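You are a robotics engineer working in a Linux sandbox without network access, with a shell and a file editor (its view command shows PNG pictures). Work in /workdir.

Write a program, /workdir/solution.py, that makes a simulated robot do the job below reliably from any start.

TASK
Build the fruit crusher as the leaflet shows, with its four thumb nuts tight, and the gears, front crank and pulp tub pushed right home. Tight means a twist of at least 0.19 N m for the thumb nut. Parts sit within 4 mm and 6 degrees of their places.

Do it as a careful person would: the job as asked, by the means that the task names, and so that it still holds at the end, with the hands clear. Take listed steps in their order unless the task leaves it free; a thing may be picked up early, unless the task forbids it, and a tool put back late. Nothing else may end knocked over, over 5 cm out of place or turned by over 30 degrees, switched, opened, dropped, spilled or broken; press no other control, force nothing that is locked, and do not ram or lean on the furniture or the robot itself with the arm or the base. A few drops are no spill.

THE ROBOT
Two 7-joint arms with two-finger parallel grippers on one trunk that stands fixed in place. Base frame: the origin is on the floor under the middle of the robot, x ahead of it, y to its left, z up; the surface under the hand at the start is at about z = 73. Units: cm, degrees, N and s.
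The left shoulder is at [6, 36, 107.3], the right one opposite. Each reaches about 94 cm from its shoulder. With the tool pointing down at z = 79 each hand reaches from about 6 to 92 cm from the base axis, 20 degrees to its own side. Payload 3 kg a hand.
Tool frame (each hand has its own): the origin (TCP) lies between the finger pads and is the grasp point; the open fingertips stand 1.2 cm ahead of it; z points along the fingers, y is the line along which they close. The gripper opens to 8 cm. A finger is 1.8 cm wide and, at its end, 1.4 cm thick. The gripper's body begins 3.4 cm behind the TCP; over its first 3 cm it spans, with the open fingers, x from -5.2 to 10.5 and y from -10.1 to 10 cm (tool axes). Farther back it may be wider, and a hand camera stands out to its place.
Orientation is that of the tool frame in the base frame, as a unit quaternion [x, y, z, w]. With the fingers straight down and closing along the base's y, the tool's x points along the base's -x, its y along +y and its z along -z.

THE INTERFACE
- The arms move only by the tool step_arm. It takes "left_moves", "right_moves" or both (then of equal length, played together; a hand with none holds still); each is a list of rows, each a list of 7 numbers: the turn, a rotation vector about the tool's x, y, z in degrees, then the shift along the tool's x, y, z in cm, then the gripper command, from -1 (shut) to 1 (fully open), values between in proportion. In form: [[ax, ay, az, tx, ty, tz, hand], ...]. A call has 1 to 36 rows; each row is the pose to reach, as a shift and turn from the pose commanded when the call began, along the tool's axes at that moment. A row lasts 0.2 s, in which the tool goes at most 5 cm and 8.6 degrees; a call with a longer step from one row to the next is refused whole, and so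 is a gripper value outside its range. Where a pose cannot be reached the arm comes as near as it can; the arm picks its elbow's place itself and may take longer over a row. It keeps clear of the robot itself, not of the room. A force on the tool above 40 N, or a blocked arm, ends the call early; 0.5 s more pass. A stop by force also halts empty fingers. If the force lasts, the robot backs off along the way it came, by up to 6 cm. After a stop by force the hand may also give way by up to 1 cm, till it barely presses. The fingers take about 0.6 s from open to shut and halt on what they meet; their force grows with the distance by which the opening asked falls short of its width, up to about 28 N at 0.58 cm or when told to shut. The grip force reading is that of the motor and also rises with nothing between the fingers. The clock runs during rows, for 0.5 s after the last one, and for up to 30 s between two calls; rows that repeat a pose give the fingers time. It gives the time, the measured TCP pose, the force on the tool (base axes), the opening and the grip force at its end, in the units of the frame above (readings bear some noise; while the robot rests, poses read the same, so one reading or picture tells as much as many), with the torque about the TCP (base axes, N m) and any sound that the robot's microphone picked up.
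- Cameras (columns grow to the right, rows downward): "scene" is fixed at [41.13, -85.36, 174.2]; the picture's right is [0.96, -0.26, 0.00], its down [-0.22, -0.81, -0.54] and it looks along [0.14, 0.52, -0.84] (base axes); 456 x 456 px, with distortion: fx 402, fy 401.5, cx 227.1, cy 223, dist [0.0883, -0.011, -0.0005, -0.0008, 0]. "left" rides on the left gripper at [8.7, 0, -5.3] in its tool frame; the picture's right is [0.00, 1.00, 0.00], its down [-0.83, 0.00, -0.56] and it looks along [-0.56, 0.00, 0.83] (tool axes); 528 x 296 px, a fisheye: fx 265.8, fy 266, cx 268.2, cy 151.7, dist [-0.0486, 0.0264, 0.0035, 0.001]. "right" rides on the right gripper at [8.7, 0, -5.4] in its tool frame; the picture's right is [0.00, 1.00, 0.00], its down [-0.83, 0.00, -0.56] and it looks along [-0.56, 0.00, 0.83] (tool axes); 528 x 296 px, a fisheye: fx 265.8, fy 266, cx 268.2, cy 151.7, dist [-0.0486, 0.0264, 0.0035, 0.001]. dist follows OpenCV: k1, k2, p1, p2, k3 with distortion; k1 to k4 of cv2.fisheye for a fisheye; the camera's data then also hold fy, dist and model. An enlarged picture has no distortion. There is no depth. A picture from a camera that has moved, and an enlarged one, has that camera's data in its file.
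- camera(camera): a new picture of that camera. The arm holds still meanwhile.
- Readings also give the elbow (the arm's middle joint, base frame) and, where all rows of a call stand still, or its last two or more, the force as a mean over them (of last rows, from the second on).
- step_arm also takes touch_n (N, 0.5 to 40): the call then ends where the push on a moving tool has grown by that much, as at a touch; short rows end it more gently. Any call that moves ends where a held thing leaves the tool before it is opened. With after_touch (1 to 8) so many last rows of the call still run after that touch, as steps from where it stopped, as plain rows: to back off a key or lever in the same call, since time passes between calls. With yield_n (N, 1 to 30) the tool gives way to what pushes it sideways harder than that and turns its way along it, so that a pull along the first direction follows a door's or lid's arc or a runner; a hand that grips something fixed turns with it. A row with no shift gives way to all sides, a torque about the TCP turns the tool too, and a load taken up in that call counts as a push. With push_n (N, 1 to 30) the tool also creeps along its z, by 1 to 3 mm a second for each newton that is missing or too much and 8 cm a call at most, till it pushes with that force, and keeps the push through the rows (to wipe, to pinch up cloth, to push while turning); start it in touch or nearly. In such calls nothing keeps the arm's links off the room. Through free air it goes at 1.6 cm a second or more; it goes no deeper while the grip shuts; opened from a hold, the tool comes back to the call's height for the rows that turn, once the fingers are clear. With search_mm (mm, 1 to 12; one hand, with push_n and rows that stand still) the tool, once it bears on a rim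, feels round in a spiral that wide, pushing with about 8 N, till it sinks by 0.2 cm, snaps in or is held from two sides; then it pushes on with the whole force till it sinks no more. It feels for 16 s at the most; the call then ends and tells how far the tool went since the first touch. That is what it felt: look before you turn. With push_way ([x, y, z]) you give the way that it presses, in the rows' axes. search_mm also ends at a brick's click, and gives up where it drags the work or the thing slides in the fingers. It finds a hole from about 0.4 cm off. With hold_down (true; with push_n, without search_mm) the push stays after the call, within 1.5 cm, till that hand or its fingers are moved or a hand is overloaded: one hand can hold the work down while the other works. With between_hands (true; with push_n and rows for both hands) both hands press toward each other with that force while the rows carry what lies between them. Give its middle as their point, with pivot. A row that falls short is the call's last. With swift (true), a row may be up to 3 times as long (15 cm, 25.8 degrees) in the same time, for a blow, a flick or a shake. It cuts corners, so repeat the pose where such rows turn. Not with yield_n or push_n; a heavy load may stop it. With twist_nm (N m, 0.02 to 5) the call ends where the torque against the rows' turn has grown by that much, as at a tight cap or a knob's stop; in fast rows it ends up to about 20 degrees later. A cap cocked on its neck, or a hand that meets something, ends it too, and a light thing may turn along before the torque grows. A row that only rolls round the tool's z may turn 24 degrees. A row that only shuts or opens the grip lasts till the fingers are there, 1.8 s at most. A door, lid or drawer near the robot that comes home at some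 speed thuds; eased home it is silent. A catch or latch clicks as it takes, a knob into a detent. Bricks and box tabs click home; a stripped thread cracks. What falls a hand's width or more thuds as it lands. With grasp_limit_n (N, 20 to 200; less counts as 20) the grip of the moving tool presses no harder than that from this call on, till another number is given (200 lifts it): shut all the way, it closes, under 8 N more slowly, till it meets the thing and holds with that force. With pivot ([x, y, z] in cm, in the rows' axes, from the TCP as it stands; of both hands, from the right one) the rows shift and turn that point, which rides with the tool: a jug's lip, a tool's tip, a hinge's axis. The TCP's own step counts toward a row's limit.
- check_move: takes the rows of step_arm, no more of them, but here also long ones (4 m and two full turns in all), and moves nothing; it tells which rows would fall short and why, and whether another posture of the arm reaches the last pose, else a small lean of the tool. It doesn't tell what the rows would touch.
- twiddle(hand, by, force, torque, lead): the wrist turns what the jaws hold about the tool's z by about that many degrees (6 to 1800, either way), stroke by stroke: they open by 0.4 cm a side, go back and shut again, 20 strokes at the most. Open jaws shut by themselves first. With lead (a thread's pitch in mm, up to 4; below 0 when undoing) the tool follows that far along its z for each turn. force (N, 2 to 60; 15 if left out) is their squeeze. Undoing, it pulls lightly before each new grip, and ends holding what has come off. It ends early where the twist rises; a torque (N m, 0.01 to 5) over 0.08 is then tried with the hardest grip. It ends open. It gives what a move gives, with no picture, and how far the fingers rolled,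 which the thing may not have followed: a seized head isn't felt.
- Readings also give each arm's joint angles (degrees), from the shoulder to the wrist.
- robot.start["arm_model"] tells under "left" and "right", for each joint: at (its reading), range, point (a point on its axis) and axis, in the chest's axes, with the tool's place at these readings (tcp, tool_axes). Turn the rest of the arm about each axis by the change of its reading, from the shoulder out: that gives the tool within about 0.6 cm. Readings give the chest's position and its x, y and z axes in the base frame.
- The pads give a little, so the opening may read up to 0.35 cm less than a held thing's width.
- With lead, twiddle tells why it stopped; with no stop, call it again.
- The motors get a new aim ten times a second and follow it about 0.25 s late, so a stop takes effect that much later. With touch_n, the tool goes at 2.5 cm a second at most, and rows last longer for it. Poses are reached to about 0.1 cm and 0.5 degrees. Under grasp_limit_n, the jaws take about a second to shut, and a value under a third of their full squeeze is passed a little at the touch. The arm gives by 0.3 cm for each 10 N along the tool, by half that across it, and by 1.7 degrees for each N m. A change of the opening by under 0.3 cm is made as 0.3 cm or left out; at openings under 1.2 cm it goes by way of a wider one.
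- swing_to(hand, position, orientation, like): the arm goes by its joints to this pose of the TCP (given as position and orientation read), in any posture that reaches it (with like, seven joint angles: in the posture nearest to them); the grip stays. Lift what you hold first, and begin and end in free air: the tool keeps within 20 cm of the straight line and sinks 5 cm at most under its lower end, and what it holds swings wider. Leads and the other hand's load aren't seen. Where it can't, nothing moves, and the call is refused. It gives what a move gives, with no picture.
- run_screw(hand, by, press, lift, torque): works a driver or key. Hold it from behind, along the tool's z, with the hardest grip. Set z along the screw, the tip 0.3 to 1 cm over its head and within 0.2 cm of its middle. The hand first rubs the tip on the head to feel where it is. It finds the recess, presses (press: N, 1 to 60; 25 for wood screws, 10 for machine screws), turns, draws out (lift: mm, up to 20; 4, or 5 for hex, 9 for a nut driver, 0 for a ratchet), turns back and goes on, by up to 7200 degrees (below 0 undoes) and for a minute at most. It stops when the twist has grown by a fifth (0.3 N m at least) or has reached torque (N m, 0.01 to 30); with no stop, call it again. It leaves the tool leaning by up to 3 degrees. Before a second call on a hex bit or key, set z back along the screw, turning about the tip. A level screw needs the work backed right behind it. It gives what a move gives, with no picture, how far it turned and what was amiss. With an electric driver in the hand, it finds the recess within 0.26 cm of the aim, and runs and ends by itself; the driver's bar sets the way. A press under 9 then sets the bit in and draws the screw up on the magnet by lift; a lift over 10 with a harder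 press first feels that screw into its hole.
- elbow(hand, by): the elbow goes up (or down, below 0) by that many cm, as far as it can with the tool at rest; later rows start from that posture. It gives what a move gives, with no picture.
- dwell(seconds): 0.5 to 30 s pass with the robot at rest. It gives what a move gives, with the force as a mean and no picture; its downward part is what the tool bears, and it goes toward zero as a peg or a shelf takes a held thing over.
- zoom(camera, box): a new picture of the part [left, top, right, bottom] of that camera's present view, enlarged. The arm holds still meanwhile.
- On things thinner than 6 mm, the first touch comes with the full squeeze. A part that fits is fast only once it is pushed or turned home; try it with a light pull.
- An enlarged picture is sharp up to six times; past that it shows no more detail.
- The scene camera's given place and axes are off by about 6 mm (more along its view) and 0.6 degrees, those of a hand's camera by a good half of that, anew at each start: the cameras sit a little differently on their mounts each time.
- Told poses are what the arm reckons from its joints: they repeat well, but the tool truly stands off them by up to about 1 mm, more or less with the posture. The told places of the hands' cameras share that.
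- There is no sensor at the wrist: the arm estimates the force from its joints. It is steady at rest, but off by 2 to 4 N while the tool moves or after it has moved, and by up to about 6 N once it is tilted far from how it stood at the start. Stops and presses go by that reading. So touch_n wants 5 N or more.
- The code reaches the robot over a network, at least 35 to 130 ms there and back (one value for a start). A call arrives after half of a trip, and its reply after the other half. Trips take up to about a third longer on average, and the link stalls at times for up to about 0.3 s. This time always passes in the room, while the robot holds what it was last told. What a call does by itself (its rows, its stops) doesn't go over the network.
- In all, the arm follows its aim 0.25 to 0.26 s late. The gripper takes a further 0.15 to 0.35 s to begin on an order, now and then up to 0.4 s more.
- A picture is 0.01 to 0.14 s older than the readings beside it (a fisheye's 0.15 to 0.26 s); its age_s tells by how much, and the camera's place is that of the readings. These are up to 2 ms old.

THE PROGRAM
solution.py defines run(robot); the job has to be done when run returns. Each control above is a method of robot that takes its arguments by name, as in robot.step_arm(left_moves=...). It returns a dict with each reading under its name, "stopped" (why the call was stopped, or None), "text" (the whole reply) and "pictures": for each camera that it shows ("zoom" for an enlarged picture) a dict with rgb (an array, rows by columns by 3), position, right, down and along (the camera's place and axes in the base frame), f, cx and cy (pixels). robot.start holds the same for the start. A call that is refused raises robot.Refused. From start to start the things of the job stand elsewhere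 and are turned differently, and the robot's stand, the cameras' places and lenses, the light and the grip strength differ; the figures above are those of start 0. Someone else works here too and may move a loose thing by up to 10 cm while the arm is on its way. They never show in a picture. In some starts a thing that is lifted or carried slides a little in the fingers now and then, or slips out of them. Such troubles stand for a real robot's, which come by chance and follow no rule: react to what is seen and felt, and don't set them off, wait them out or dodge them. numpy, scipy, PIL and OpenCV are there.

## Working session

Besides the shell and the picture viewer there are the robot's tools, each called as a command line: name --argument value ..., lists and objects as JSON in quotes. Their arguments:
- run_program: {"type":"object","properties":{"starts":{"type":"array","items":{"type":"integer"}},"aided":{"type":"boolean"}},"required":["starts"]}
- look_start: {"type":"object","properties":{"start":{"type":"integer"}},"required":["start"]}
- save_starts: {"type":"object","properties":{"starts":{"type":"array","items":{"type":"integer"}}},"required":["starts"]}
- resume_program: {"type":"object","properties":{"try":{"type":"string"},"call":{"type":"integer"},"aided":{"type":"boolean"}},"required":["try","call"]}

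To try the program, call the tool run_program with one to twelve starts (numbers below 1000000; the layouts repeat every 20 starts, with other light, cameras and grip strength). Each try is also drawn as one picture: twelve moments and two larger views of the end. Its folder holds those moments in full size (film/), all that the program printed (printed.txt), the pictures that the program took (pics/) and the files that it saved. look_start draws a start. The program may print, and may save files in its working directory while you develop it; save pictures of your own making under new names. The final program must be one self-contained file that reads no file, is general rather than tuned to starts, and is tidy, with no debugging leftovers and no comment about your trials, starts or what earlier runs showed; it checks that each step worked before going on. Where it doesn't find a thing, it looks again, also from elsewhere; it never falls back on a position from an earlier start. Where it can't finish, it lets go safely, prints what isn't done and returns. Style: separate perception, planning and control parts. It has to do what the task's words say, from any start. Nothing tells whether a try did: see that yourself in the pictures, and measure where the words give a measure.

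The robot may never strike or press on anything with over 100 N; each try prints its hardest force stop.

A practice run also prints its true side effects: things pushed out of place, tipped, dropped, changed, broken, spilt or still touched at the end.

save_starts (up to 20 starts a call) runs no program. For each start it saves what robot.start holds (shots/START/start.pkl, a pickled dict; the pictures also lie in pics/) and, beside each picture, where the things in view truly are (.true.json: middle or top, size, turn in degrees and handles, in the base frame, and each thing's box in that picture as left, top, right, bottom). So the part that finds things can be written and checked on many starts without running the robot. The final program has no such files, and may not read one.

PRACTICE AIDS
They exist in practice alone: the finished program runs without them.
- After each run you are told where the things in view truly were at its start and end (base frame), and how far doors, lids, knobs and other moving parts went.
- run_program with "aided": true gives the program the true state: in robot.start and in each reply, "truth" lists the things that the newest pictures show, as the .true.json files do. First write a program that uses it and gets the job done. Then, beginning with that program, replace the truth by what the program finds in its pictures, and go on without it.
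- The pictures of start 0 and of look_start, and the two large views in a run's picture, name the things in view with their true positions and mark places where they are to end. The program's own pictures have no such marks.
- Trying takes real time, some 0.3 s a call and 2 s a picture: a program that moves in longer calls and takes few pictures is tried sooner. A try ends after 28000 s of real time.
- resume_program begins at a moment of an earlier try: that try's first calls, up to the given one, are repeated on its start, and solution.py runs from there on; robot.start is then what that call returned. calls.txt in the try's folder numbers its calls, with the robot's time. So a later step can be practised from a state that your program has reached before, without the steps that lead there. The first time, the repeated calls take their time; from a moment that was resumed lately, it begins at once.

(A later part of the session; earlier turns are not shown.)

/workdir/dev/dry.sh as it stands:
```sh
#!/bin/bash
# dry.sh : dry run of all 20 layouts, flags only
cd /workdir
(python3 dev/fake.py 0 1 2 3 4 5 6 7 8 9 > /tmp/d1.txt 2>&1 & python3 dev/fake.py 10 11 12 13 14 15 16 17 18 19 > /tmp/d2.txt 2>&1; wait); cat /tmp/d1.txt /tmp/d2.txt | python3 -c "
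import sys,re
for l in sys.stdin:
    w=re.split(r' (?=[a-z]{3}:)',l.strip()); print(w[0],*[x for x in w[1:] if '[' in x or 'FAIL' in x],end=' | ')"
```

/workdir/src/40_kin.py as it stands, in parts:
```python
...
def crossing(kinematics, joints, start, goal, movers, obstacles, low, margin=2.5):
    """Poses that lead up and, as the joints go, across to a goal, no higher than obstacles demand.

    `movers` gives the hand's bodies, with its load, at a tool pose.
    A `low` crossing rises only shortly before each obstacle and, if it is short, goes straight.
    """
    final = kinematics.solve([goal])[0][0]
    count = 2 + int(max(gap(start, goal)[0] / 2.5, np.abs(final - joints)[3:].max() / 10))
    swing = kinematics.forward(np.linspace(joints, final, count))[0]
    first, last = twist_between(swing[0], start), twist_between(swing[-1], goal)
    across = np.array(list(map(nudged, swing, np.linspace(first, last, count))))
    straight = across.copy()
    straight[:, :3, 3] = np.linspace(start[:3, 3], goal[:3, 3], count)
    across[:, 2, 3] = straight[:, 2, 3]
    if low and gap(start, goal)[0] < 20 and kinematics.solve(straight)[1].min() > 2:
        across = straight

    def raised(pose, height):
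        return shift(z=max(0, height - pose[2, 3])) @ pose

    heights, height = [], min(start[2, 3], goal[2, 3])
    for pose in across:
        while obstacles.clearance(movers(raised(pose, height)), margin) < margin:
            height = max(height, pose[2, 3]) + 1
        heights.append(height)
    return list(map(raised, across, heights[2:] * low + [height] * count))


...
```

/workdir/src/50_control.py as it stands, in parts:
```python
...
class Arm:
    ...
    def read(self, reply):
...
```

```bash
cd /workdir && cat src/42_plan.py
```

```text
def tilted(yaw, lean=0):
    """The tool's attitude from above.

    At yaw 0 the jaws close along y and the camera is toward -x; `lean` raises the camera.
    """
    return turn(Z, yaw) @ turn(Y, lean) @ POINTING_DOWN


def hold(point, yaw, lean=0):
    """The tool's pose with the middle of its pads at a point."""
    return shift(*point) @ tilted(yaw, lean) @ shift(z=-PAD_MIDDLE)


def leeway(arm, obstacles, poses):
    """For each tool pose, the joints' room in degrees.

    It counts for less where the arm comes near a thing or the other arm, and where
    it has failed to get before.
    """
    poses, kinematics = np.array(poses), arm.kinematics
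    joints, room = kinematics.solve(poses)
    room = np.min([room, 6 * obstacles.forearm_room(kinematics.forearm(joints)),
                   6 * kinematics.shoulder_room(joints)], axis=0)
    for missed in arm.missed:
        room -= 25 * (np.abs(poses - missed) < [0.3, 0.3, 0.3, 3]).all(axis=(1, 2))
    return room


def viewpoints(arm, obstacles, target, distance, yaw, lean):
    """Clear, reachable tool poses that aim the camera at a point, nearest to the wish first."""
    lens = apply(arm.mount, [0, 0, distance])
    changes = sorted(itertools.product(range(-90, 91, 30), range(-40, 41, 10)),
                     key=lambda change: abs(change[0]) + 2 * abs(change[1]))
    poses = [shift(*target) @ tilted(yaw + swing, lean + tip) @ shift(*-lens)
             for swing, tip in changes if -35 <= lean + tip <= 45]
    for pose, room in zip(poses, leeway(arm, obstacles, poses)):
        if room > 8 and obstacles.clearance(hand_bodies(pose, 8)) >= 3:
            yield pose


def face_views(arm, obstacles, gear):
    """Tool poses from which a gear's face shows aslant, the plainest and handiest first."""
    def flaw(tool):
        sight = (tool @ arm.mount)[:3, 2]
        awkward = abs(wrap(heading(sight) - arm.kinematics.bearing(gear.middle)))
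        return abs(abs(sight @ gear.pose[:3, 1]) - 0.62) + awkward / 1200

    axis = heading(gear.pose[:3, 1])
    sides = [viewpoints(arm, obstacles, gear.middle, 22, yaw, -5) for yaw in (axis, axis + 180)]
    return sorted((tool for side in sides for tool in itertools.islice(side, 6)), key=flaw)


Grip = collections.namedtuple("Grip", "pose width cost", defaults=[0])
Move = collections.namedtuple("Move", "cost thing arm grip symmetry goal")
Stroke = collections.namedtuple("Stroke", "cost thing arm opening path")

PAD_MIDDLE, HOVER, SPARE_OPENING, HANG = 0.33, 7.5, 1.2, 60
ELBOW_ROOM, BELOW_HAND, SLIDING_LEANS = 8, 4.2, (0, 12, -12, 22, -22, 32, 45)
STATIONS = {"right": [(-12, -4), (-14, -22), (-8, -38), (14, -38), (24, -24), (16, -4)],
            "left": [(16, 20), (14, 46), (-8, 46), (-10, 26), (-14, 8)]}
AS_IT_LIES = [np.eye(4)]
HALF_TURNS = [np.eye(4), turn(Z, 180)]
QUARTER_ROLLS = [turn(Y, angle) for angle in range(0, 360, 90)]
SYMMETRIES = {
    "block": HALF_TURNS, "hopper": HALF_TURNS, "crank": AS_IT_LIES, "tub": AS_IT_LIES,
    "roller": [roll @ turn(Y, play) for roll in QUARTER_ROLLS for play in (0, 7.5, -7.5, 17, -17)],
    "bar": [half @ turn(X, angle) for half in HALF_TURNS for angle in (0, 180)],
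    "gear": [half @ roll for half in HALF_TURNS for roll in QUARTER_ROLLS],
    "nut": [turn(Z, angle) for angle in range(0, 360, 30)]}
# Grips with which a part can go to its seat.
FITTING_GRIPS = {
    "block": [Grip(hold((0, 0, 0.57), yaw, lean), 2.5, abs(lean) / 30)
              for yaw in (0, 180) for lean in (0, 15, -15, 30)],
    "roller": [Grip(hold((0, -8.35, 0), 90, lean), 0.9, (lean + 18) / 9) for lean in (-18, -9, 0)],
    "bar": [Grip(hold((x, 0, 0.66 + abs(lean) / 130), yaw, lean), 1.68, abs(x) / 3 + abs(lean) / 30)
            for x in (0, 2.6, -2.6) for yaw in (0, 180) for lean in (0, 15, -15)],
    "nut": [Grip(hold((0, 0, 1.35), yaw, lean), 2.64, abs(lean) / 2)
            for yaw in range(0, 360, 30) for lean in (0, 6, -6)],
    "gear": [Grip(turn(Y, roll) @ hold((0, 0, 1.75), yaw), 1.39)
             for roll in (0, 15, -15, 30) for yaw in (0, 180)],
    "crank": [Grip(turn(Y, flip) @ hold((0, -1.25, 0.1), yaw), 2.19, yaw > 90)
              for flip in (0, 180) for yaw in (90, 270)],
    "hopper": [Grip(hold((x, y, 7.2), yaw + 90 * (y == 0), lean), 0.3, abs(lean) / 30)
               for x, y in ((0, 6.85), (0, -6.85), (7.35, 0), (-7.35, 0))
               for yaw in (0, 180) for lean in (0, 20)],
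    "tub": [Grip(hold((-8.7, 0, 3.6), yaw, lean), 2.4, abs(lean) / 30)
            for yaw in (0, 180) for lean in (0, 15, -15)]}
# Where else a part can be pinched to shift it: a point, the way the jaws close, and the width.
PINCHES = {
    "block": [((0, 0, 0), Y, 2.5), ((0, 0.9, 0), X, 3.3), ((0, -0.9, 0), X, 3.3),
              ((0, 0, 0), (1.65, 1.25, 0), 4.14), ((0, 0, 0), (1.65, -1.25, 0), 4.14),
              ((1, 0, 0), Z, 2.6), ((-1, 0, 0), Z, 2.6)],
    "roller": [((0, 0, 0), apply(turn(Y, roll), X), 4.96) for roll in range(0, 180, 30)],
    "bar": [((x, 0, 0), Y, 1.68) for x in (0, 3, -3, 5, -5)],
    "nut": [((0, 0, 0), Z, 3.2)]
    + [((0, 0, 0.9), apply(turn(Z, yaw), X), 2.64) for yaw in range(0, 180, 30)],
    "gear": [((0, 0, 0), Y, 1.39)]
    + [((0, 0, 0), apply(turn(Y, roll), X), 5.9) for roll in range(0, 180, 30)],
    "crank": [((0, -1.25, 0), X, 2.19), ((0, -1.45, 0), Y, 2.9), ((7, -5.12, 0), Y, 5.55)]
    + [((7, y, 0), X, 2.14) for y in (-3.8, -4.6, -6)]
    + [((x, -2.62, 0), Y, 0.55) for x in (2.3, 3.5, 4.7)],
    "hopper": [((0, side * y, z), Y, 0.3) for side in SIGNS for y, z in ((6.85, 7.2), (4.05, 0.35))]
    + [((side * x, 0, z), X, 0.3) for side in SIGNS for x, z in ((7.35, 7.2), (6, 0.35))],
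    "tub": [((-8.7, 0, 3.6), Y, 2.4), ((-8.7, 0, 3.6), Z, 1.65), ((6.25, 0, 4.2), X, 0.3)]
    + [((-0.8, side * 4.15, 4.2), Y, 0.3) for side in SIGNS]}
# Grips near the ends of a bar, by which it can be drawn but not lifted.
END_GRIPS = {end: [Grip(hold((end * x, 0, 0.66 + lean / 130), yaw, sign * end * lean), 1.68)
                   for lean in (0, 15, 22, 30, 42) for x in (7, 8.5, 9.2)
                   for yaw, sign in ((0, 1), (180, -1))] for end in SIGNS}
# Where a part can be dragged by, whichever way the jaws close.
DRAG_POINTS = {"block": [(0, 0, 0)], "nut": [(0, 0, 0)], "gear": [(0, 0, 0)],
               "bar": [(8, 0, 0), (-8, 0, 0)], "roller": [(0, -8.5, 0), (0, 6.4, 0)],
               "crank": [(0, -1.2, 0), (3.7, -2.6, 0), (7.3, -3.4, 0), (7, -5.7, 0), (7, -7, 0)]}
# How far from upright a part can be let go so that it still falls upright.
TIPPING = {"block": 31, "nut": 10, "gear": 8, "hopper": 20, "tub": 20}
SMALL_PARTS, VESSELS = ("block", "nut", "gear"), ("hopper", "tub")


def slant(kind, pose):
    """How far a part is tipped from standing upright."""
    height = np.hypot(pose[2, 0], pose[2, 2]) if kind == "gear" else pose[2, 2]
    return np.degrees(np.arccos(np.clip(height, -1, 1)))


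def carrying_grips(thing, level, leans=(0, 7, -7, 15, -15, 22, -22, 30, 42)):
    """Grips from above on a part, however it lies."""
    grips, itself = [], Obstacles(level, [(thing.shape, thing.pose)] * (thing.kind in VESSELS))
    top = bounds(thing.shape, thing.pose)[1][2]
    for point, closing, width in PINCHES[thing.kind]:
        point, closing = apply(thing.pose, point), unit(thing.pose[:3, :3] @ closing)
        if thing.kind in SMALL_PARTS:
            point[2] = max(point[2], top - max(1.3, width / 2))
        if abs(closing[2]) > 0.27:
            continue
        lever = np.linalg.norm((point - thing.middle)[:2])
        for side, lean in itertools.product(SIGNS, leans):
            tool = hold(point, heading(closing) + 90 * side, lean)
            tool[2, 3] += max(0, level + 0.2 - bounds(FINGER, tool)[0][2])
            if itself.clearance(hand_bodies(tool, width + 1), 1, table=False) > 0.2:
                grips.append(Grip(inverse(thing.pose) @ tool, width, lever / 4 + width / 3))
    return grips


def way_out(kind, grip, pose):
    """The poses through which a part is lifted.

    A roller held by its square is too heavy to stay level, so it is swung up to hang.
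    """
    if kind != "roller" or grip.width > 1:
        return [shift(z=height) @ pose for height in (2.5, 5)]
    hinge = shift(*apply(pose, [0, 6.1, 0]) - 0.65 * Z) @ turn(Z, heading(pose[:3, 1]) - 90)
    swing = [shift(z=tilt / HANG) @ hinge @ turn(X, -tilt) @ inverse(hinge) @ pose
             for tilt in np.linspace(0, HANG, 7)[1:]]
    return swing + [shift(z=4) @ swing[-1]]


def lowering(pose):
    """The poses through which a part is set down on the table."""
    return [shift(z=height) @ pose for height in (12, 8, 3, 0)]


def pushes(point, way, run_up, attitudes, rearing=0):
    """For each attitude, tool poses that come down and then drive the fingertips to a point.

    The hand gets its lean on the way, by `rearing` degrees a cm.
    """
    def touching(spot, attitude):
        corners = PAD.corners * [1, 0, 1]
        foremost = corners[np.argmax(apply(attitude, corners) @ (way - Z))]
        return shift(*spot) @ attitude @ shift(*-foremost)

    def path(attitude):
        start = touching(point - run_up * way, attitude @ turn(Y, rearing * run_up))
        return [shift(z=5) @ start, start, touching(point, attitude)]

    return list(map(path, attitudes))


def cheapest(plans):
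    return min(filter(None, plans), key=lambda plan: plan.cost, default=None)


class Planner:
    """Chooses which arm works on which part, and how."""

    def __init__(self, scene, arms):
        self.scene, self.arms = scene, arms

    def _obstacles(self, thing):
        return Obstacles(self.scene.level, self.scene.bodies(thing))

    @staticmethod
    def _strain(arm, obstacles, paths):
        """For each list of tool poses, a cost for nearness to the arm's limits; inf if beyond."""
        room = leeway(arm, obstacles, [pose for path in paths for pose in path])
        room = np.minimum.reduceat(room, np.cumsum([0] + [len(path) for path in paths[:-1]]))
        return np.where(room > 2, 1.5 * (1 - np.minimum(room, 24) / 24) ** 2, np.inf)

    @staticmethod
    def _tightness(obstacles, path, opening, least):
        """A cost for how near the hand comes to things.

        It is inf if a finger is nearer than `least`, or the rest nearer than twice that.
        """
        room = 1.0
        for shape, pose in (body for tool in path for body in hand_bodies(tool, opening)):
            berth = 0 if shape is FINGER else least
            room = obstacles.clearance([(shape, pose)], room + berth, table=False) - berth
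            height = bounds(shape, pose)[0][2] - obstacles.level
            if room <= least or height < (0 if shape is FINGER else 0.5):
                return np.inf
        return 2 * (1 - room)

    def move(self, thing, pose, symmetries, grips, goals):
        """The cheapest way of taking a part from a pose to one of the goals, or None.

        A goal is a list of the part's poses on its way in; it is let go at the last one.
        """
        picks, puts = {}, {}
        for (g, grip), (s, symmetry) in itertools.product(enumerate(grips), enumerate(symmetries)):
            tool = pose @ symmetry @ grip.pose
            if tool[2, 2] < -0.45:
                lift = way_out(thing.kind, grip, pose @ symmetry)
                picks[g, s] = [tool, tool @ shift(z=-3), tool @ shift(z=-HOVER),
                               lift[-1] @ grip.pose, shift(z=5) @ lift[-1] @ grip.pose]
        for g, (k, goal) in itertools.product({g for g, _ in picks}, enumerate(goals)):
            if (goal[-1] @ grips[g].pose)[2, 2] < -0.45:
                puts[g, k] = [step @ grips[g].pose for step in goal[::-1]]
                puts[g, k].append(puts[g, k][0] @ shift(z=-4))
        if not puts:
            return None
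        obstacles = self._obstacles(thing)

        @functools.cache
        def tightness(g, index, picking):
            if picking:
                return self._tightness(obstacles, picks[g, index], grips[g].width + SPARE_OPENING, 0.15)
            return self._tightness(obstacles, puts[g, index], grips[g].width + 0.3, 0)

        options = []
        for arm in self.arms:
            pick_strain = dict(zip(picks, self._strain(arm, obstacles, list(picks.values()))))
            put_strain = dict(zip(puts, self._strain(arm, obstacles, list(puts.values()))))
            for (g, s), k in itertools.product(picks, range(len(goals))):
                if np.isfinite(strain := pick_strain[g, s] + put_strain.get((g, k), np.inf)):
                    first, last = picks[g, s][0], puts[g, k][0]
                    distance, angle = gap(first, last)
                    leaning = 2 + first[2, 2] + last[2, 2]
                    cost = grips[g].cost + strain + distance / 100 + angle / 400 + 6 * leaning
                    options.append((cost, g, s, k, arm))
        best = Move(np.inf, *[None] * 5)
        for cost, g, s, k, arm in sorted(options, key=lambda option: option[0]):
            for index, picking in ((s, True), (k, False)):
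                if cost < best.cost:
                    cost += tightness(g, index, picking)
            if cost < best.cost:
                best = Move(cost, thing, arm, grips[g], symmetries[s], goals[k])
        return best if best.thing else None

    def stroke(self, thing, paths, opening):
        """The best of several paths of the empty hand, given in the frame's axes, or None."""
        placed = [[self.scene.frame @ blend(start, end, part) for start, end in zip(path, path[1:])
                   for part in np.linspace(0, 1, 4 + int(gap(start, end)[0] / 8))] for path in paths]
        obstacles = self._obstacles(thing)
        costs = [self._tightness(obstacles, path, opening, 0.05) + 0.5 * rank / len(paths)
                 for rank, path in enumerate(placed)]
        return cheapest(Stroke(cost, thing, arm, opening, path) for arm in self.arms
                        for path, cost in zip(paths, costs + self._strain(arm, obstacles, placed))
                        if np.isfinite(cost))

    def _unhandiness(self, thing, spots):
        """For spots to which a thing may go, a cost for being cramped, near the edge or far off."""
        scene = self.scene
        room = np.full(len(spots), 13.0)
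        for other, pose in scene.bodies(thing):
            for corners in (apply(pose, solid) for solid in other.solids):
                below_hand = corners[:, 2].max() < scene.level + BELOW_HAND
                room = np.minimum(room, outside_by(ConvexHull(corners[:, :2]), spots) + 7 * below_hand)
        near_edge = np.maximum(outside_by(scene.ground, spots) + 7, 0)
        costs = np.linalg.norm(spots - thing.middle, axis=1) / 15 + near_edge - room
        for arm in self.arms:
            reach = np.linalg.norm((spots - arm.kinematics.shoulder)[:, :2], axis=1)
            costs += np.maximum(np.abs(reach - 53) - 18, 0) / 3
        return costs

    def resting_places(self, thing, attitude):
        """For free spots on the table, the roomiest and handiest first: the ways to set it there."""
        scene, shape = self.scene, thing.shape
        spots = apply(scene.frame, [(x, y, 0) for x in range(-24, 31, 2) for y in range(-50, 61, 2)])
        spots = spots[outside_by(scene.ground, spots) < -2]
        costs = self._unhandiness(thing, spots)
        centred = shift(*-apply(attitude, shape.middle)[:2], -bounds(shape, attitude)[0][2]) @ attitude
        obstacles = self._obstacles(thing)
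        for spot in distinct(spots[np.argsort(costs)], 3, 40):
            poses = [shift(*spot[:2], scene.level) @ turn(Z, yaw) @ centred
                     for yaw in range(0, 360, 30)]
            yield [pose for pose in poses
                   if outside_by(scene.ground, apply(pose, shape.corners)).max() < 1.5
                   and obstacles.clearance([(shape, pose)], 2, table=False) >= 2]

    def put_away(self, thing, arm, grip, origin):
        """The poses through which an arm can set down the part that it took from `origin`."""
        obstacles = self._obstacles(thing)
        for poses in itertools.chain([[origin]], self.resting_places(thing, origin)):
            for pose in poses:
                goal = [*way_out(thing.kind, grip, pose)[::-1], pose]
                path = [step @ grip.pose for step in goal]
                if np.isfinite(self._strain(arm, obstacles, [path])[0]) and np.isfinite(
                        self._tightness(obstacles, [shift(z=0.5) @ tool for tool in path],
                                        grip.width + 0.8, 0.2)):
                    return goal
        return [shift(z=5) @ origin, origin]

    def reaches(self, kind, *places):
        """Whether one arm can hold a part, in the usual grip, at all these places on the frame."""
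        path = [self.scene.frame @ place @ FITTING_GRIPS[kind][0].pose for place in places]
        return any(arm.kinematics.solve(path)[1].min() > 2 for arm in self.arms)

    def to_seat(self, thing, pose, way_in):
        return self.move(thing, pose, SYMMETRIES[thing.kind], FITTING_GRIPS[thing.kind], [way_in])

    def can_lift(self, thing, pose, grips):
        return self.move(thing, pose, AS_IT_LIES, grips, [[pose]]) is not None

    def relay(self, thing, way_in):
        """A move that sets a part down where it can be taken to its seat from, or None."""
        grips = carrying_grips(thing, self.scene.level)
        if not self.can_lift(thing, thing.pose, grips):
            return None
        found = []
        attitude = thing.pose if thing.kind in ("roller", "gear", "crank") else np.eye(4)
        for poses in self.resting_places(thing, attitude):
            for pose in poses:
                onward = self.to_seat(thing, pose, way_in)
                first = onward and self.move(thing, thing.pose, AS_IT_LIES, grips, [lowering(pose)])
                if first:
                    found.append(first._replace(cost=first.cost + onward.cost))
            if len(found) >= 8:
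                break
        return cheapest(found)

    def turn_over(self, thing):
        """A move that tips a fallen part upright or, if it is upside down, onto its side. Or None."""
        kind, table = thing.kind, Obstacles(self.scene.level, [])

        def clears_table(grip, pose):
            lowered = shift(z=table.level - bounds(thing.shape, pose)[0][2]) @ pose
            return np.isfinite(self._tightness(table, [lowered @ grip.pose], grip.width, 0))

        grips = [grip for grip in carrying_grips(thing, table.level, range(-36, 63, 3))
                 if clears_table(grip, thing.pose)]
        aim = 90 if slant(kind, thing.pose) > 135 else 0
        tippings = [(miss + 4 * grip.cost, grip, attitude) for grip in grips
                    for angle in np.outer(SIGNS, (90, 83, 76, 68, 60, 52)).ravel()
                    for attitude in [turn((thing.pose @ grip.pose)[:3, 1], angle) @ thing.pose]
                    if (miss := abs(slant(kind, attitude) - aim)) < (31 if aim else TIPPING[kind])
                    and clears_table(grip, attitude)]
        tippings.sort(key=lambda tipping: tipping[0])
        for _, grip, attitude in tippings:
            if self.can_lift(thing, thing.pose, [grip]):
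                spots = itertools.islice(self.resting_places(thing, attitude), 12)
                goals = [lowering(pose) for poses in spots for pose in poses]
                if move := self.move(thing, thing.pose, AS_IT_LIES, [grip], goals):
                    return move
        grips = [grip for _, grip, _ in tippings]
        return self.bring_out(thing, lambda pose: self.can_lift(thing, pose, grips))

    def bring_out(self, thing, suits):
        """A move that takes a part, as it lies, to a pose that suits. Or None."""
        grips = carrying_grips(thing, self.scene.level)
        if not self.can_lift(thing, thing.pose, grips):
            return None
        for poses in itertools.islice(self.resting_places(thing, thing.pose), 20):
            goals = [lowering(pose) for pose in poses if gap(pose, thing.pose)[0] > 2 and suits(pose)]
            if move := self.move(thing, thing.pose, AS_IT_LIES, grips, goals):
                return move
        return None

    def make_room(self, thing):
        """A move that takes away the nearest of the loose parts round a thing, or None."""
        obstacles = Obstacles(self.scene.level, [(thing.shape, thing.pose)])

        def spacing(other, pose):
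            below_hand = bounds(other.shape, pose)[1][2] < obstacles.level + BELOW_HAND
            return obstacles.clearance([(other.shape, pose)], ELBOW_ROOM, table=False) + 5 * below_hand

        others = self.scene.loose("block", "nut", "bar", "crank", "hopper", "tub")
        moves = (self.bring_out(other, lambda pose: spacing(other, pose) >= ELBOW_ROOM)
                 for other in sorted(others, key=lambda other: spacing(other, other.pose))
                 if other is not thing and spacing(other, other.pose) < ELBOW_ROOM)
        return next(filter(None, moves), None)

    def _frees(self, bar, way, distance, grips):
        """Whether a bar can slide so far along one of its own axes, and be gripped there."""
        poses = [bar.pose @ shift(*way * slid)
                 for slid in (distance / 2, distance - 0.5, distance + 0.5)]
        bodies = [(bar.shape, pose) for pose in poses]
        return (self._obstacles(bar).clearance(bodies, 1, table=False) > 0.15
                and outside_by(self.scene.ground, apply(poses[-1], bar.shape.corners)).max() < 1.5
                and all(self.can_lift(bar, pose, grips) for pose in poses[1:]))

    def push_aside(self, bar, grips):
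        """A stroke that pushes a bar sideways to where one of the grips reaches it, or None."""
        place = inverse(self.scene.frame) @ bar.pose
        for distance, side in itertools.product(range(2, 9), SIGNS):
            if self._frees(bar, side * Y, distance, grips):
                way = side * place[:3, 1]
                attitudes = [tilted(heading(way) + yaw, sign * lean) for lean in (0, 5, 9, 14, 20)
                             for yaw, sign in ((0, 1), (180, -1))]
                points = apply(place, [(x, side * (distance - 0.87), 0) for x in (0, 3, -3)]) - 0.2 * Z
                paths = [path for point in points
                         for path in pushes(point, way, distance + 0.4, attitudes)]
                if stroke := self.stroke(bar, paths, 8):
                    return stroke
        return None

    def draw_out(self, bar, grips):
        """A stroke that draws a bar by its end to where one of the grips reaches it, or None."""
        place = inverse(self.scene.frame) @ shift(*bar.middle[:2], self.scene.level + 0.49)
        place = place @ turn(Z, heading(bar.pose[:3, 0]))
        for distance, end in itertools.product(range(3, 22, 2), SIGNS):
            if self._frees(bar, end * X, distance, grips):
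                paths = [[place @ grip.pose @ shift(z=-HOVER), place @ grip.pose,
                          place @ shift(end * distance, 0, 0.1) @ grip.pose] for grip in END_GRIPS[end]]
                if stroke := self.stroke(bar, paths, 1.68 + SPARE_OPENING):
                    return stroke
        return None

    def slide_out(self, bar):
        """A stroke toward freeing a bar that lies too near something to be lifted, or None."""
        grips = carrying_grips(bar, self.scene.level)
        return (self.push_aside(bar, grips) or self.draw_out(bar, grips)
                or self.push_aside(bar, END_GRIPS[1] + END_GRIPS[-1]))

    def _free_slides(self, thing):
        """The free straight slides that take a part to a handier spot, the best first."""
        ground, obstacles = self.scene.ground, self._obstacles(thing)
        spots = thing.middle + np.vstack([ring(distance, 0, 36) for distance in (3, 6, 9, 13, 18, 24)])
        spots = spots[outside_by(ground, spots) < max(-2, outside_by(ground, thing.middle))]
        gains = self._unhandiness(thing, thing.middle[None]) - self._unhandiness(thing, spots)
        grazing = obstacles.clearance([(thing.shape, thing.pose)], 0, table=False) - 0.15
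        for slide in spots[np.argsort(-gains)[:np.sum(gains > 0.2)]] - thing.middle:
            swept = [(thing.shape, shift(*part * slide) @ thing.pose)
                     for part in np.linspace(0.1, 1.1, 11)]
            if obstacles.clearance(swept, 0, table=False) > grazing:
                yield slide

    def _slide_by(self, thing, tools, slide, opening):
        """The best stroke that comes down to one of the tool poses and moves on by `slide`, or None."""
        paths = [[tool @ shift(z=-HOVER), tool, shift(*slide) @ tool] for tool in tools]
        return self.stroke(thing, inverse(self.scene.frame) @ paths, opening)

    def drag_out(self, thing):
        """A stroke that pinches a part any way it can and drags it to more room, or None."""
        points, openings = apply(thing.pose, DRAG_POINTS[thing.kind]), (3.6, 5.2)
        if thing.kind in SMALL_PARTS:
            points[:, 2] = bounds(thing.shape, thing.pose)[1][2] - 0.7
            openings = [2 * thing.shape.radius + 0.3]
        points[:, 2] = np.maximum(points[:, 2], self.scene.level + 1.3)
        itself = Obstacles(self.scene.level, [(thing.shape, thing.pose)])
        tools = [hold(point, yaw, lean) for lean in SLIDING_LEANS
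                 for point in points for yaw in range(0, 360, 10)]
        for opening in openings:
            free = [tool for tool in tools if itself.clearance(hand_bodies(tool, opening), 1) > 0
                    and self._slide_by(thing, [tool], 0 * Z, opening)]
            for slide in self._free_slides(thing) if free else ():
                if stroke := self._slide_by(thing, free, slide + 0.1 * Z, opening):
                    return stroke
        return None

    def nudge(self, thing):
        """A stroke of the shut fingers that pushes a small part to more room, or None."""
        low, high = bounds(thing.shape, thing.pose)
        for slide in self._free_slides(thing):
            way = unit(slide)
            depth = ((thing.middle - apply(thing.pose, thing.shape.corners)) @ way).max()
            behind = thing.middle - depth * way
            tools = [hold([*(behind - berth * way)[:2], z], heading(way) + yaw, lean)
                     for z in (low[2] + 1.4, high[2] + 0.3) for lean in SLIDING_LEANS
                     for yaw, berth in ((0, 1.4), (180, 1.4), (90, 2.2), (270, 2.2))]
            if stroke := self._slide_by(thing, tools, slide + way / 2, 0):
                return stroke
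        return None

    def next_action(self, kind, way_in):
        """What to do first to bring a loose part to its seat, or None.

        A part that lies on the frame goes first, and so do parts far from the right arm.
        """
        things = sorted(self.scene.loose(kind), key=lambda thing: -thing.middle[1])
        things = [thing for thing in things if thing.middle[2] > self.scene.level + 9] or things
        fallen = [thing for thing in things if kind in TIPPING and slant(kind, thing.pose) > 45]
        standing = [thing for thing in things if thing not in fallen]
        direct = [move._replace(cost=move.cost - thing.middle[1] / 8) for thing in standing
                  if (move := self.to_seat(thing, thing.pose, way_in))]
        detours = itertools.chain(
            (self.relay(thing, way_in) for thing in standing),
            (self.slide_out(thing) for thing in things if kind == "bar"),
            map(self.turn_over, fallen),
            (self.drag_out(thing) for thing in things if kind in DRAG_POINTS),
            map(self.make_room, things),
            (self.nudge(thing) for thing in things if kind in (*SMALL_PARTS, "crank")))
        return cheapest(direct) or next(filter(None, detours), None)
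```

```bash
cd /workdir && ls runs | tail -20 && grep -aE 'action|SETBACK|make out|left the tool|=====' runs/048_start251/log.txt | tail -30 && cat src/40_kin.py | sed -n 1,153p
```

```text
046_start244
046_start245
046_start246
046_start247
047_start248
047_start249
047_start250
047_start251
047_start252
047_start253
047_start254
047_start255
048_start250
048_start251
048_start252
048_start256
048_start257
048_start258
048_start259
048_start260
[676 2070s] make out gear [([49.8, 2.0, 77.8], [-0.29, -0.02, 0.96], 0.23, True), ([50.0, 2.0, 76.5], [0.08, -0.01, 1.0], 0.22, False), ([49.9, 2.0, 75.1], [-0.57, 0.01, 0.82], 0.22, False), ([49.8, 1.9, 77.7], [-0.29, 0.02, 0.96], 0.22, True)]
[686 2090s] make out gear [([49.8, 1.8, 74.9], [-0.48, 0.06, 0.88], 0.23, False), ([49.9, 1.9, 75.1], [-0.26, -0.01, 0.96], 0.22, False), ([49.8, 1.4, 77.4], [-0.23, -0.02, 0.97], 0.21, True), ([49.8, 1.4, 77.4], [-0.29, 0.02, 0.96], 0.2, True)]
[697 2108s] make out gear []
[706 2124s] make out gear [([49.8, -12.1, 75.6], [-0.25, 0.09, 0.96], 0.25, False), ([51.9, -13.5, 75.8], [-0.28, -0.0, 0.96], 0.23, False), ([49.2, -10.7, 79.4], [-0.09, 0.1, 0.99], 0.23, True), ([49.3, -10.7, 79.6], [-0.4, -0.08, 0.91], 0.23, True)]
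[717 2147s] make out gear [([59.5, -39.9, 75.2], [-0.19, 0.03, 0.98], 0.19, True), ([59.6, -39.9, 75.3], [-0.32, 0.03, 0.95], 0.18, True), ([59.5, -39.9, 74.8], [-0.27, -0.03, 0.96], 0.16, False), ([59.7, -39.9, 75.4], [-0.23, -0.03, 0.97], 0.16, True)]
[726 2166s] make out gear [([67.8, -39.4, 74.3], [-0.26, 0.02, 0.97], 0.24, False), ([67.9, -39.4, 74.2], [-0.25, -0.04, 0.97], 0.23, False), ([67.6, -39.4, 78.0], [-0.29, 0.03, 0.96], 0.18, True), ([67.8, -39.4, 76.5], [-0.26, -0.01, 0.97], 0.17, True)]
[735 2188s] make out gear [([60.3, -38.9, 74.0], [-0.45, 0.01, 0.89], 0.19, False), ([61.0, -39.3, 74.7], [-0.34, 0.14, 0.93], 0.17, False), ([59.2, -39.9, 76.3], [0.01, 0.02, 1.0], 0.17, True), ([61.1, -39.0, 77.5], [-0.28, -0.02, 0.96], 0.16, True)]
[746 2203s] make out gear []
[755 2221s] make out gear [([68.6, -28.0, 74.5], [-0.17, 0.08, 0.98], 0.23, False), ([67.7, -28.2, 73.9], [-0.05, 0.03, 1.0], 0.23, False), ([66.4, -28.1, 74.9], [-0.09, 0.04, 1.0], 0.2, False), ([66.4, -28.2, 74.5], [-0.45, -0.08, 0.89], 0.19, False)]
[767 2246s] make out gear [([67.8, 4.4, 75.8], [-0.24, -0.05, 0.97], 0.24, False), ([67.9, 4.3, 75.7], [-0.29, 0.02, 0.96], 0.24, False), ([67.3, 4.4, 77.5], [-0.27, -0.02, 0.96], 0.23, True), ([67.3, 4.4, 77.4], [-0.26, 0.03, 0.96], 0.22, True)]
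[778 2270s] make out gear [([62.1, -27.9, 74.5], [-0.46, 0.11, 0.88], 0.25, False), ([62.1, -27.9, 74.5], [-0.04, -0.12, 0.99], 0.23, False), ([62.4, -27.8, 76.2], [-0.44, 0.11, 0.89], 0.2, True), ([62.4, -27.8, 76.1], [-0.04, -0.1, 0.99], 0.19, True)]
[788 2285s] make out gear []
[788 2285s] SETBACK front gear no gear can be found
[867 2531s] make out gear [([43.7, -43.4, 79.0], [0.05, 0.04, 1.0], 0.22, True), ([44.3, -43.7, 76.4], [-0.23, -0.03, 0.97], 0.22, False), ([41.7, -48.2, 75.1], [-0.31, 0.15, 0.94], 0.22, False), ([44.3, -43.9, 75.6], [-0.17, -0.03, 0.98], 0.21, False)]
[886 2593s] make out gear [([61.3, -27.7, 74.0], [-0.39, 0.03, 0.92], 0.23, False), ([61.2, -27.8, 73.8], [-0.04, 0.02, 1.0], 0.23, False), ([63.2, -28.0, 74.6], [-0.26, 0.08, 0.96], 0.18, False), ([61.8, -27.9, 77.4], [-0.25, 0.02, 0.97], 0.17, True)]
[896 2614s] make out gear [([61.3, -12.3, 80.4], [-0.27, 0.02, 0.96], 0.32, False), ([66.1, -14.5, 77.3], [-0.33, 0.01, 0.94], 0.23, True), ([66.1, -14.4, 77.4], [-0.35, 0.03, 0.94], 0.22, True), ([61.3, -12.3, 79.1], [-0.28, -0.02, 0.96], 0.21, False)]
[905 2636s] make out gear [([43.8, -43.5, 75.3], [-0.14, 0.16, 0.98], 0.25, False), ([44.1, -43.6, 74.9], [-0.14, -0.15, 0.98], 0.23, False), ([43.8, -43.6, 75.9], [-0.17, -0.15, 0.97], 0.23, False), ([43.9, -43.7, 76.3], [-0.2, 0.14, 0.97], 0.22, False)]
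[915 2660s] make out gear [([67.3, -39.2, 73.8], [-0.11, -0.03, 0.99], 0.23, False), ([67.1, -39.4, 74.4], [-0.45, -0.05, 0.89], 0.22, False), ([65.9, -39.3, 74.6], [-0.53, -0.06, 0.85], 0.22, False), ([66.1, -39.6, 74.6], [-0.1, 0.22, 0.97], 0.2, False)]
[925 2683s] make out gear [([52.1, 4.4, 75.4], [-0.23, -0.04, 0.97], 0.23, False), ([49.9, 2.0, 76.8], [0.08, -0.03, 1.0], 0.22, False), ([49.8, 2.1, 75.1], [-0.2, 0.08, 0.98], 0.22, False), ([52.1, 4.1, 75.4], [-0.18, -0.09, 0.98], 0.21, False)]
[934 2706s] make out gear [([66.3, -28.1, 77.9], [-0.12, -0.02, 0.99], 0.19, True), ([65.2, -27.9, 75.0], [-0.09, 0.03, 1.0], 0.19, False), ([68.2, -28.2, 76.3], [-0.24, -0.01, 0.97], 0.19, True), ([68.3, -28.2, 76.2], [-0.27, 0.02, 0.96], 0.19, True)]
[943 2729s] make out gear [([66.3, -28.1, 77.0], [-0.28, 0.03, 0.96], 0.19, True), ([66.3, -28.0, 75.7], [-0.27, 0.04, 0.96], 0.19, True), ([68.1, -28.1, 74.7], [-0.32, -0.03, 0.95], 0.19, False), ([66.3, -28.0, 75.7], [-0.25, -0.04, 0.97], 0.18, True)]
[952 2750s] make out gear [([58.9, -38.8, 76.0], [-0.27, 0.05, 0.96], 0.19, True), ([63.8, -40.2, 76.7], [-0.12, -0.01, 0.99], 0.18, True), ([64.1, -40.2, 75.8], [-0.26, -0.01, 0.97], 0.18, True), ([64.1, -40.2, 75.8], [-0.26, 0.01, 0.97], 0.18, True)]
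[961 2770s] make out gear [([68.1, -39.2, 75.1], [-0.41, -0.01, 0.91], 0.2, False), ([67.2, -39.3, 74.4], [-0.34, -0.0, 0.94], 0.2, False), ([65.8, -39.3, 74.9], [-0.38, -0.04, 0.93], 0.2, False), ([66.1, -39.5, 74.9], [-0.05, 0.11, 0.99], 0.18, False)]
[972 2787s] make out gear []
[981 2806s] make out gear [([68.4, -28.0, 74.4], [-0.26, 0.04, 0.96], 0.24, False), ([68.4, -28.0, 74.4], [-0.26, -0.04, 0.96], 0.24, False), ([66.7, -28.1, 74.7], [-0.34, -0.05, 0.94], 0.22, False), ([68.7, -28.0, 75.2], [-0.51, 0.05, 0.86], 0.22, False)]
[992 2826s] make out gear []
[1001 2844s] make out gear [([49.7, 1.6, 75.9], [-0.26, -0.0, 0.97], 0.25, False), ([49.7, 1.6, 75.9], [-0.26, 0.0, 0.97], 0.25, False), ([49.7, 1.3, 79.2], [-0.31, 0.0, 0.95], 0.23, True), ([49.7, 1.4, 77.3], [-0.24, 0.0, 0.97], 0.23, True)]
[1010 2862s] make out gear [([67.3, 4.4, 77.3], [-0.26, -0.02, 0.97], 0.24, True), ([68.1, 4.3, 74.4], [-0.19, 0.05, 0.98], 0.24, False), ([67.3, 4.4, 77.3], [-0.26, 0.02, 0.97], 0.24, True), ([67.7, 4.3, 75.9], [-0.26, -0.02, 0.97], 0.24, False)]
[1021 2888s] make out gear [([41.5, -48.0, 76.6], [0.53, -0.06, 0.85], 0.29, False), ([41.1, -47.8, 76.5], [-0.3, 0.06, 0.95], 0.28, False), ([41.4, -48.0, 76.4], [-0.33, -0.06, 0.94], 0.26, False), ([41.2, -48.0, 74.9], [-0.11, -0.01, 0.99], 0.23, False)]
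[1021 2888s] SETBACK front gear no gear can be found


# ======================================================================================
# Planning
# ======================================================================================

FOREARM_RADIUS, SHOULDER_BERTH = 5.5, 13


class Kinematics:
    """One arm's joints, for telling beforehand which poses it reaches with room to spare."""

    def __init__(self, model, chest):
        self.at = np.array(model["at"], float)
        self.low, self.high = np.array(model["range"], float).T
        self.points = apply(chest, model["point"])
        self.axes = unit(np.array(model["axis"]) @ chest[:3, :3].T)
        tool = shift(*model["tcp"])
        tool[:3, :3] = Rotation.from_matrix(np.array(model["tool_axes"]).T).as_matrix()
        self.tool = chest @ tool
        self.shoulder = self.points[0]

    def forward(self, joints):
        """Tool poses, and each joint's point and axis, for rows of joint angles."""
        chain = np.tile(np.eye(4), (len(joints), 1, 1))
        points, axes = [], []
        for point, axis, angles in zip(self.points, self.axes, np.radians(joints - self.at).T):
            points.append(chain[:, :3, :3] @ point + chain[:, :3, 3])
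            axes.append(chain[:, :3, :3] @ axis)
            link = np.tile(np.eye(4), (len(joints), 1, 1))
            link[:, :3, :3] = Rotation.from_rotvec(np.outer(angles, axis)).as_matrix()
            link[:, :3, 3] = point - link[:, :3, :3] @ point
            chain = chain @ link
        return chain @ self.tool, np.stack(points, 1), np.stack(axes, 1)

    def forearm(self, joints):
        """For rows of joint angles, the middles of balls of FOREARM_RADIUS that cover the forearm."""
        _, points, axes = self.forward(joints)
        back = unit(points[:, 3] - points[:, 5])
        return np.stack([points[:, 5] + along * back + aside * axes[:, 5]
                         for along in (0, 7, 14, 21) for aside in (-5, 0, 5)], axis=1)

    def shoulder_room(self, joints):
        """For rows of joint angles, the room left to the other arm, from its shoulder up."""
        def distance(points):
            offsets = np.minimum(points - self.shoulder * [1, -1, 1], [np.inf, np.inf, 0])
            return np.linalg.norm(offsets, axis=2).min(axis=1)

        corners = np.vstack([PALM.corners, WRIST.corners])
        hand = distance(np.array([apply(pose, corners) for pose in self.forward(joints)[0]]))
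        return np.minimum(hand, distance(self.forearm(joints)) - FOREARM_RADIUS) - SHOULDER_BERTH

    def bearing(self, point):
        return heading(np.asarray(point)[:2] - self.shoulder[:2])

    def _descend(self, joints, targets, ease, low, high):
        """Moves the joints toward the targets within limits. Tells which have arrived."""
        for _ in range(22):
            poses, points, axes = self.forward(joints)
            spin = Rotation.from_matrix(targets[:, :3, :3] @ poses[:, :3, :3].transpose(0, 2, 1))
            error = np.c_[(targets[:, :3, 3] - poses[:, :3, 3]) / 30, spin.as_rotvec()][..., None]
            levers = np.cross(axes, poses[:, None, :3, 3] - points) / 30
            jacobian = np.concatenate([levers, axes], axis=2)
            free = ease * np.where((joints > low) & (joints < high), 1, 0.05)
            jacobian = jacobian * free[..., None]
            damping = 0.001 + 0.02 * np.abs(error).max(axis=1, keepdims=True)
            normal = jacobian.transpose(0, 2, 1) @ jacobian + damping * np.eye(6)
            step = np.degrees(jacobian @ np.linalg.solve(normal, error))[..., 0] * free
            step *= np.minimum(1, 20 / (np.abs(step).max(axis=1, keepdims=True) + 1e-9))
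            joints = np.clip(joints + step, low, high)
        return joints, np.abs(error).max(axis=(1, 2)) < 0.006

    def _room(self, joints):
        room = np.minimum(joints - self.low, self.high - joints)
        room[:, 2] = 40 - np.abs(joints[:, 2]) / 2
        room[:, 3] = np.minimum(3 * room[:, 3], joints[:, 3] - 33)
        room[:, 4] -= 50
        room[:, 6] -= 15
        return room.min(axis=1)

    def solve(self, targets):
        """Joint angles for each pose, and their room in degrees (below 0: not reached).

        The elbow stays up, unless swinging it aside spares the wrist its limits.
        """
        targets = np.array(targets)
        joints = np.tile([0, 10, 0, 115, 0, 60, 0.0], (len(targets), 1))
        wrists = targets[:, :3, 3] - 20 * targets[:, :3, 2]
        joints[:, 0] = self.axes[0, 2] * heading((wrists - self.shoulder).T)
        poses, _, axes = self.forward(joints)
        rest = Rotation.from_matrix(targets[:, :3, :3] @ poses[:, :3, :3].transpose(0, 2, 1))
        joints[:, 6] = np.einsum("ij,ij->i", rest.as_rotvec(degrees=True), axes[:, 6])
        spin_freely = np.eye(7)[6] * 360
        joints, arrived = self._descend(joints, targets, np.array([1, 1, 0.1, 1, 1, 1, 1]),
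                                        self.low - spin_freely, self.high + spin_freely)
        middle = (self.low[6] + self.high[6]) / 2
        joints[:, 6] = middle + wrap(joints[:, 6] - middle)
        room = np.where(arrived, self._room(joints), -99)
        cramped = np.flatnonzero(arrived & (room < 6) & (joints[:, 3] > 90))
        if len(cramped):
            margin = np.array([10, 10, 0, 3, 70, 10, 25])
            swung, arrived = self._descend(joints[cramped], targets[cramped], np.ones(7),
                                           self.low + margin, self.high - margin)
            better = arrived & (self._room(swung) > 6)
            joints[cramped[better]], room[cramped[better]] = swung[better], 6
        return joints, room


def bounds(shape, pose):
    corners = apply(pose, shape.corners)
    return corners.min(axis=0), corners.max(axis=0)


class Obstacles:
    """The table and what stands on it, as (shape, pose) pairs."""

    def __init__(self, level, bodies):
        self.level = level
        self.bodies = [(shape, pose, *bounds(shape, pose), apply(pose, shape.points))
                       for shape, pose in bodies]

    def forearm_room(self, forearms):
        """For each row of balls that cover a forearm, its distance from the obstacles."""
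        balls = forearms.reshape(-1, 3)
        least = np.full(len(balls), FOREARM_RADIUS + 10)
        for shape, pose, low, high, _ in self.bodies:
            to_bounds = np.linalg.norm(balls - np.clip(balls, low, high), axis=1)
            near = to_bounds < least
            if near.any():
                to_shape = shape.distance(apply(inverse(pose), balls[near]))
                least[near] = np.minimum(least[near], np.maximum(to_shape, to_bounds[near]))
        return least.reshape(len(forearms), -1).min(axis=1) - FOREARM_RADIUS

    def clearance(self, movers, enough=3.0, table=True):
        """The least distance of the moving bodies from the obstacles, up to `enough`."""
        least = enough
        for shape, pose in movers:
            low, high = bounds(shape, pose)
            if table:
                least = min(least, low[2] - self.level)
            own = apply(pose, shape.points)
            for other, place, other_low, other_high, points in self.bodies:
                margin = max(least, 0)
                start = np.maximum(low, other_low) - margin
                end = np.minimum(high, other_high) + margin
                if (start > end).any():
                    continue
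                for solid, at, probes in ((other, place, own), (shape, pose, points)):
                    probes = probes[((probes > start) & (probes < end)).all(axis=1)]
                    if len(probes):
                        least = min(least, solid.distance(apply(inverse(at), probes)).min())
        return least
```

```bash
cd /workdir && time dev/dry.sh
```

```text
0 24s | 1 16s | 2 31s | 3 19s | 4 23s | 5 25s | 6 25s | 7 33s dow:[hit -0.1@0/8] | 8 17s | 9 24s | 10 41s | 11 34s | 12 26s gea:R4.3~,[unreach 1/11],[jump j3 67],[unreach 3/7],[jump j3 68],[unreach 1/18],R2.2,sR1.3 dow:[hit -0.1@0/8] | 13 20s bar:R10.0,[jump j5 77],[jump j5 66] | 14 28s | 15 29s bar:R0.7>,R4.4~,[unreach 4/15],[jump j5 82],[jump j5 68],R-0.9 | 16 23s | 17 29s | 18 31s bar:L0.9>,sL0.9,L5.9,[det 5 0] tub:L1.9,[det 0 7],sL1.6 | 19 16s | 
real	4m39.391s
user	8m23.756s
sys	0m0.390s
```

```bash
cd /workdir && ls runs/048_start251 | grep -v '^o[0-9]' | head -40; ls runs/048_start251/film; grep -aE 'action|SETBACK|left the tool|=====' runs/048_start251/log.txt | tail -12; grep -an "left the tool" -B14 runs/048_start251/log.txt | cut -c1-260 | tail -40
```

```text
calls.txt
film
film.png
log.txt
pics
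printed.txt
shown.pkl
solution.py
state_00_0.pkl
state_01_78.pkl
state_02_103.pkl
state_03_133.pkl
state_04_181.pkl
state_05_224.pkl
state_06_251.pkl
state_07_279.pkl
state_08_303.pkl
state_09_351.pkl
state_10_381.pkl
state_11_411.pkl
state_12_445.pkl
state_13_481.pkl
state_14_523.pkl
views.pkl
00_0s.png
01_48s.png
02_102s.png
03_212s.png
04_333s.png
05_521s.png
06_880s.png
07_1210s.png
08_1544s.png
09_1908s.png
10_2349s.png
11_2778s.png
[411 1167s] action Move left nut [52.99 15.16 74.59] -1.533 direct
[445 1379s] ===== 12 front right thumb nut
[445 1379s] action Move right nut [39.03  3.71 74.6 ] -0.218 direct
[481 1570s] ===== 13 rear gear
[490 1579s] action Move right gear [ 44.12 -43.55  77.11] 7.541 direct
[523 1626s] ===== 14 front gear
[529 1631s] action Move right gear [ 41.31 -48.17  77.12] 8.283 direct
[540 1645s]   . step_arm r 17 [ -1.61  -6.97 -31.28  -2.11 -35.14  -8.54  -0.72]  p [ 56.8  -25.1   89.08] F [ 0.9 -1.  -0.8] M [ 0.27  0.13 -0.21] w 1.09 g 0.0 j [  -8   14   20  130   -4   42 -159] stopped in row 12 (right hand): the held thing left the tool; the commanded pose is now the measured one
[540 1645s]     T heard: thud | stopped in row 12 (right hand): the held thing left the tool; the commanded pose is now the measured one
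[540 1645s] SETBACK front gear the part slipped out of the fingers
[788 2285s] SETBACK front gear no gear can be found
[1021 2888s] SETBACK front gear no gear can be found
797-[529 1631s] shaft [-0.02  0.01  0.04 -0.04 -7.88  0.05] 0.897
798-[529 1631s] action Move right gear [ 41.31 -48.17  77.12] 8.283 direct
799-[530 1632s]   . step_arm r 14 [ -4.1    3.83 -88.2   34.77  -2.8    4.96  -0.35]  p [ 41.22 -48.17  86.78] F [ 0.3 -1.2  0.2] M [ 0.35  0.01 -0.16] w 2.57 g 0.0 j [ -24   -5    5  161    1   24 -168] 
800-[531 1633s]   . dwell r 0  {'seconds': 0.5} p [ 41.24 -48.16  86.77] F [ 0.3 -1.2  0.2] M [ 0.35  0.01 -0.16] w 2.57 g 0.0 j [ -24   -4    5  161    1   24 -168] 
801-[532 1634s]   . zoom r 
802-[532 1634s] locate gear [ 0.03 -0.01 -0.04 -0.22 -0.15 -0.08] 0.889
803-[533 1635s]   . step_arm r 5 [ 0.09  0.46 -0.19  0.1  -0.06  3.62 -0.35]  p [ 41.33 -48.16  83.17] F [ 0.  -0.9 -0.1] M [ 0.24 -0.12 -0.15] w 2.57 g 0.2 j [ -24    3    5  161   -2   16 -166] 
804-[534 1636s]   . step_arm r 11 [ 0.08 -0.01 -0.08  0.   -0.01  4.02 -0.35] {'touch_n': 10} p [ 41.41 -48.21  79.15] F [ 0.1 -0.5  1.2] M [ 0.2   0.04 -0.11] w 2.57 g 0.1 j [ -24   12    4  159   -4    8 -165] 
805-[535 1637s]   . step_arm r 1 [ 0.  0.  0.  0.  0.  0. -1.]  p [ 41.41 -48.21  79.15] F [ 0.2 -0.6  1.1] M [ 0.19  0.05 -0.11] w 1.35 g 23.3 j [ -24   12    4  159   -4    8 -165] 
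806-[536 1637s]   . step_arm r 1 [ 0.    0.    0.    0.    0.    0.   -0.72]  p [ 41.41 -48.21  79.15] F [ 0.3 -0.5  1.2] M [ 0.2   0.04 -0.11] w 1.35 g 22.5 j [ -24   12    4  159   -4    8 -165] 
807-[537 1640s]   . step_arm r 7 [-0.   -0.    0.    0.02 -0.02 -5.   -0.72]  p [ 41.4  -48.19  84.1 ] F [-0.3 -0.9 -1.1] M [0.33 0.   0.03] w 1.35 g 23.2 j [ -26    1    7  161    0   18 -168] 
808-[538 1641s]   . dwell r 0  {'seconds': 0.5} p [ 41.4  -48.2   84.09] F [-0.3 -0.9 -1.2] M [0.32 0.   0.03] w 1.35 g 22.8 j [ -26    1    7  161    0   18 -168] 
809-[539 1642s]   . zoom r 
810-[539 1642s] load gear [-0.05 -0.01 -0.02 -0.35 -0.31  0.26] 0.881
811:[540 1645s]   . step_arm r 17 [ -1.61  -6.97 -31.28  -2.11 -35.14  -8.54  -0.72]  p [ 56.8  -25.1   89.08] F [ 0.9 -1.  -0.8] M [ 0.27  0.13 -0.21] w 1.09 g 0.0 j [  -8   14   20  130   -4   42 -159] stopped in row 12 (right hand): the held thing left the 
812:[540 1645s]     T heard: thud | stopped in row 12 (right hand): the held thing left the tool; the commanded pose is now the measured one
```

```bash
cd /workdir && rm -rf /tmp/src_bak8 && cp -r src /tmp/src_bak8 && python3 - <<'EOF'
p='src/40_kin.py'
s=open(p).read()
a="""    straight[:, :3, 3] = np.linspace(start[:3, 3], goal[:3, 3], count)
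    across[:, 2, 3] = straight[:, 2, 3]
"""
b="""    straight[:, :3, 3] = np.linspace(start[:3, 3], goal[:3, 3], count)
    if low:
        to_go = np.linalg.norm((straight - goal)[:, :2, 3], axis=1)
        straight[:, 2, 3] = np.minimum(straight[:, 2, 3], np.maximum(start[2, 3], goal[2, 3] - to_go))
    across[:, 2, 3] = straight[:, 2, 3]
"""
assert s.count(a)==1
s=s.replace(a,b)
a="A `low` crossing rises only shortly before each obstacle and, if it is short, goes straight."
b="A `low` crossing rises only shortly before it has to and, if it is short, goes straight."
assert s.count(a)==1
open(p,'w').write(s.replace(a,b))
EOF
awk 'length>104' src/*.py | grep -v '#D$'; time dev/dry.sh
```

```text
0 26s | 1 16s | 2 31s | 3 21s | 4 24s | 5 27s | 6 24s | 7 30s dow:[hit -0.1@0/8] | 8 16s | 9 22s | 10 43s | 11 34s | 12 28s gea:R4.3~,[unreach 1/11],[jump j3 67],[unreach 3/7],[jump j3 68],[unreach 1/18],R2.2,sR1.3 dow:[hit -0.1@0/8] | 13 21s bar:R10.0,[jump j5 77],[jump j5 66] | 14 29s | 15 28s bar:R0.7>,R4.4~,[unreach 4/15],[jump j5 82],[jump j5 68],R-0.9 | 16 23s | 17 29s | 18 31s bar:L0.9>,sL0.9,L5.9,[det 5 0] tub:L1.9,[det 0 7],sL1.6 | 19 15s | 
real	4m41.522s
user	8m32.903s
sys	0m0.424s
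```

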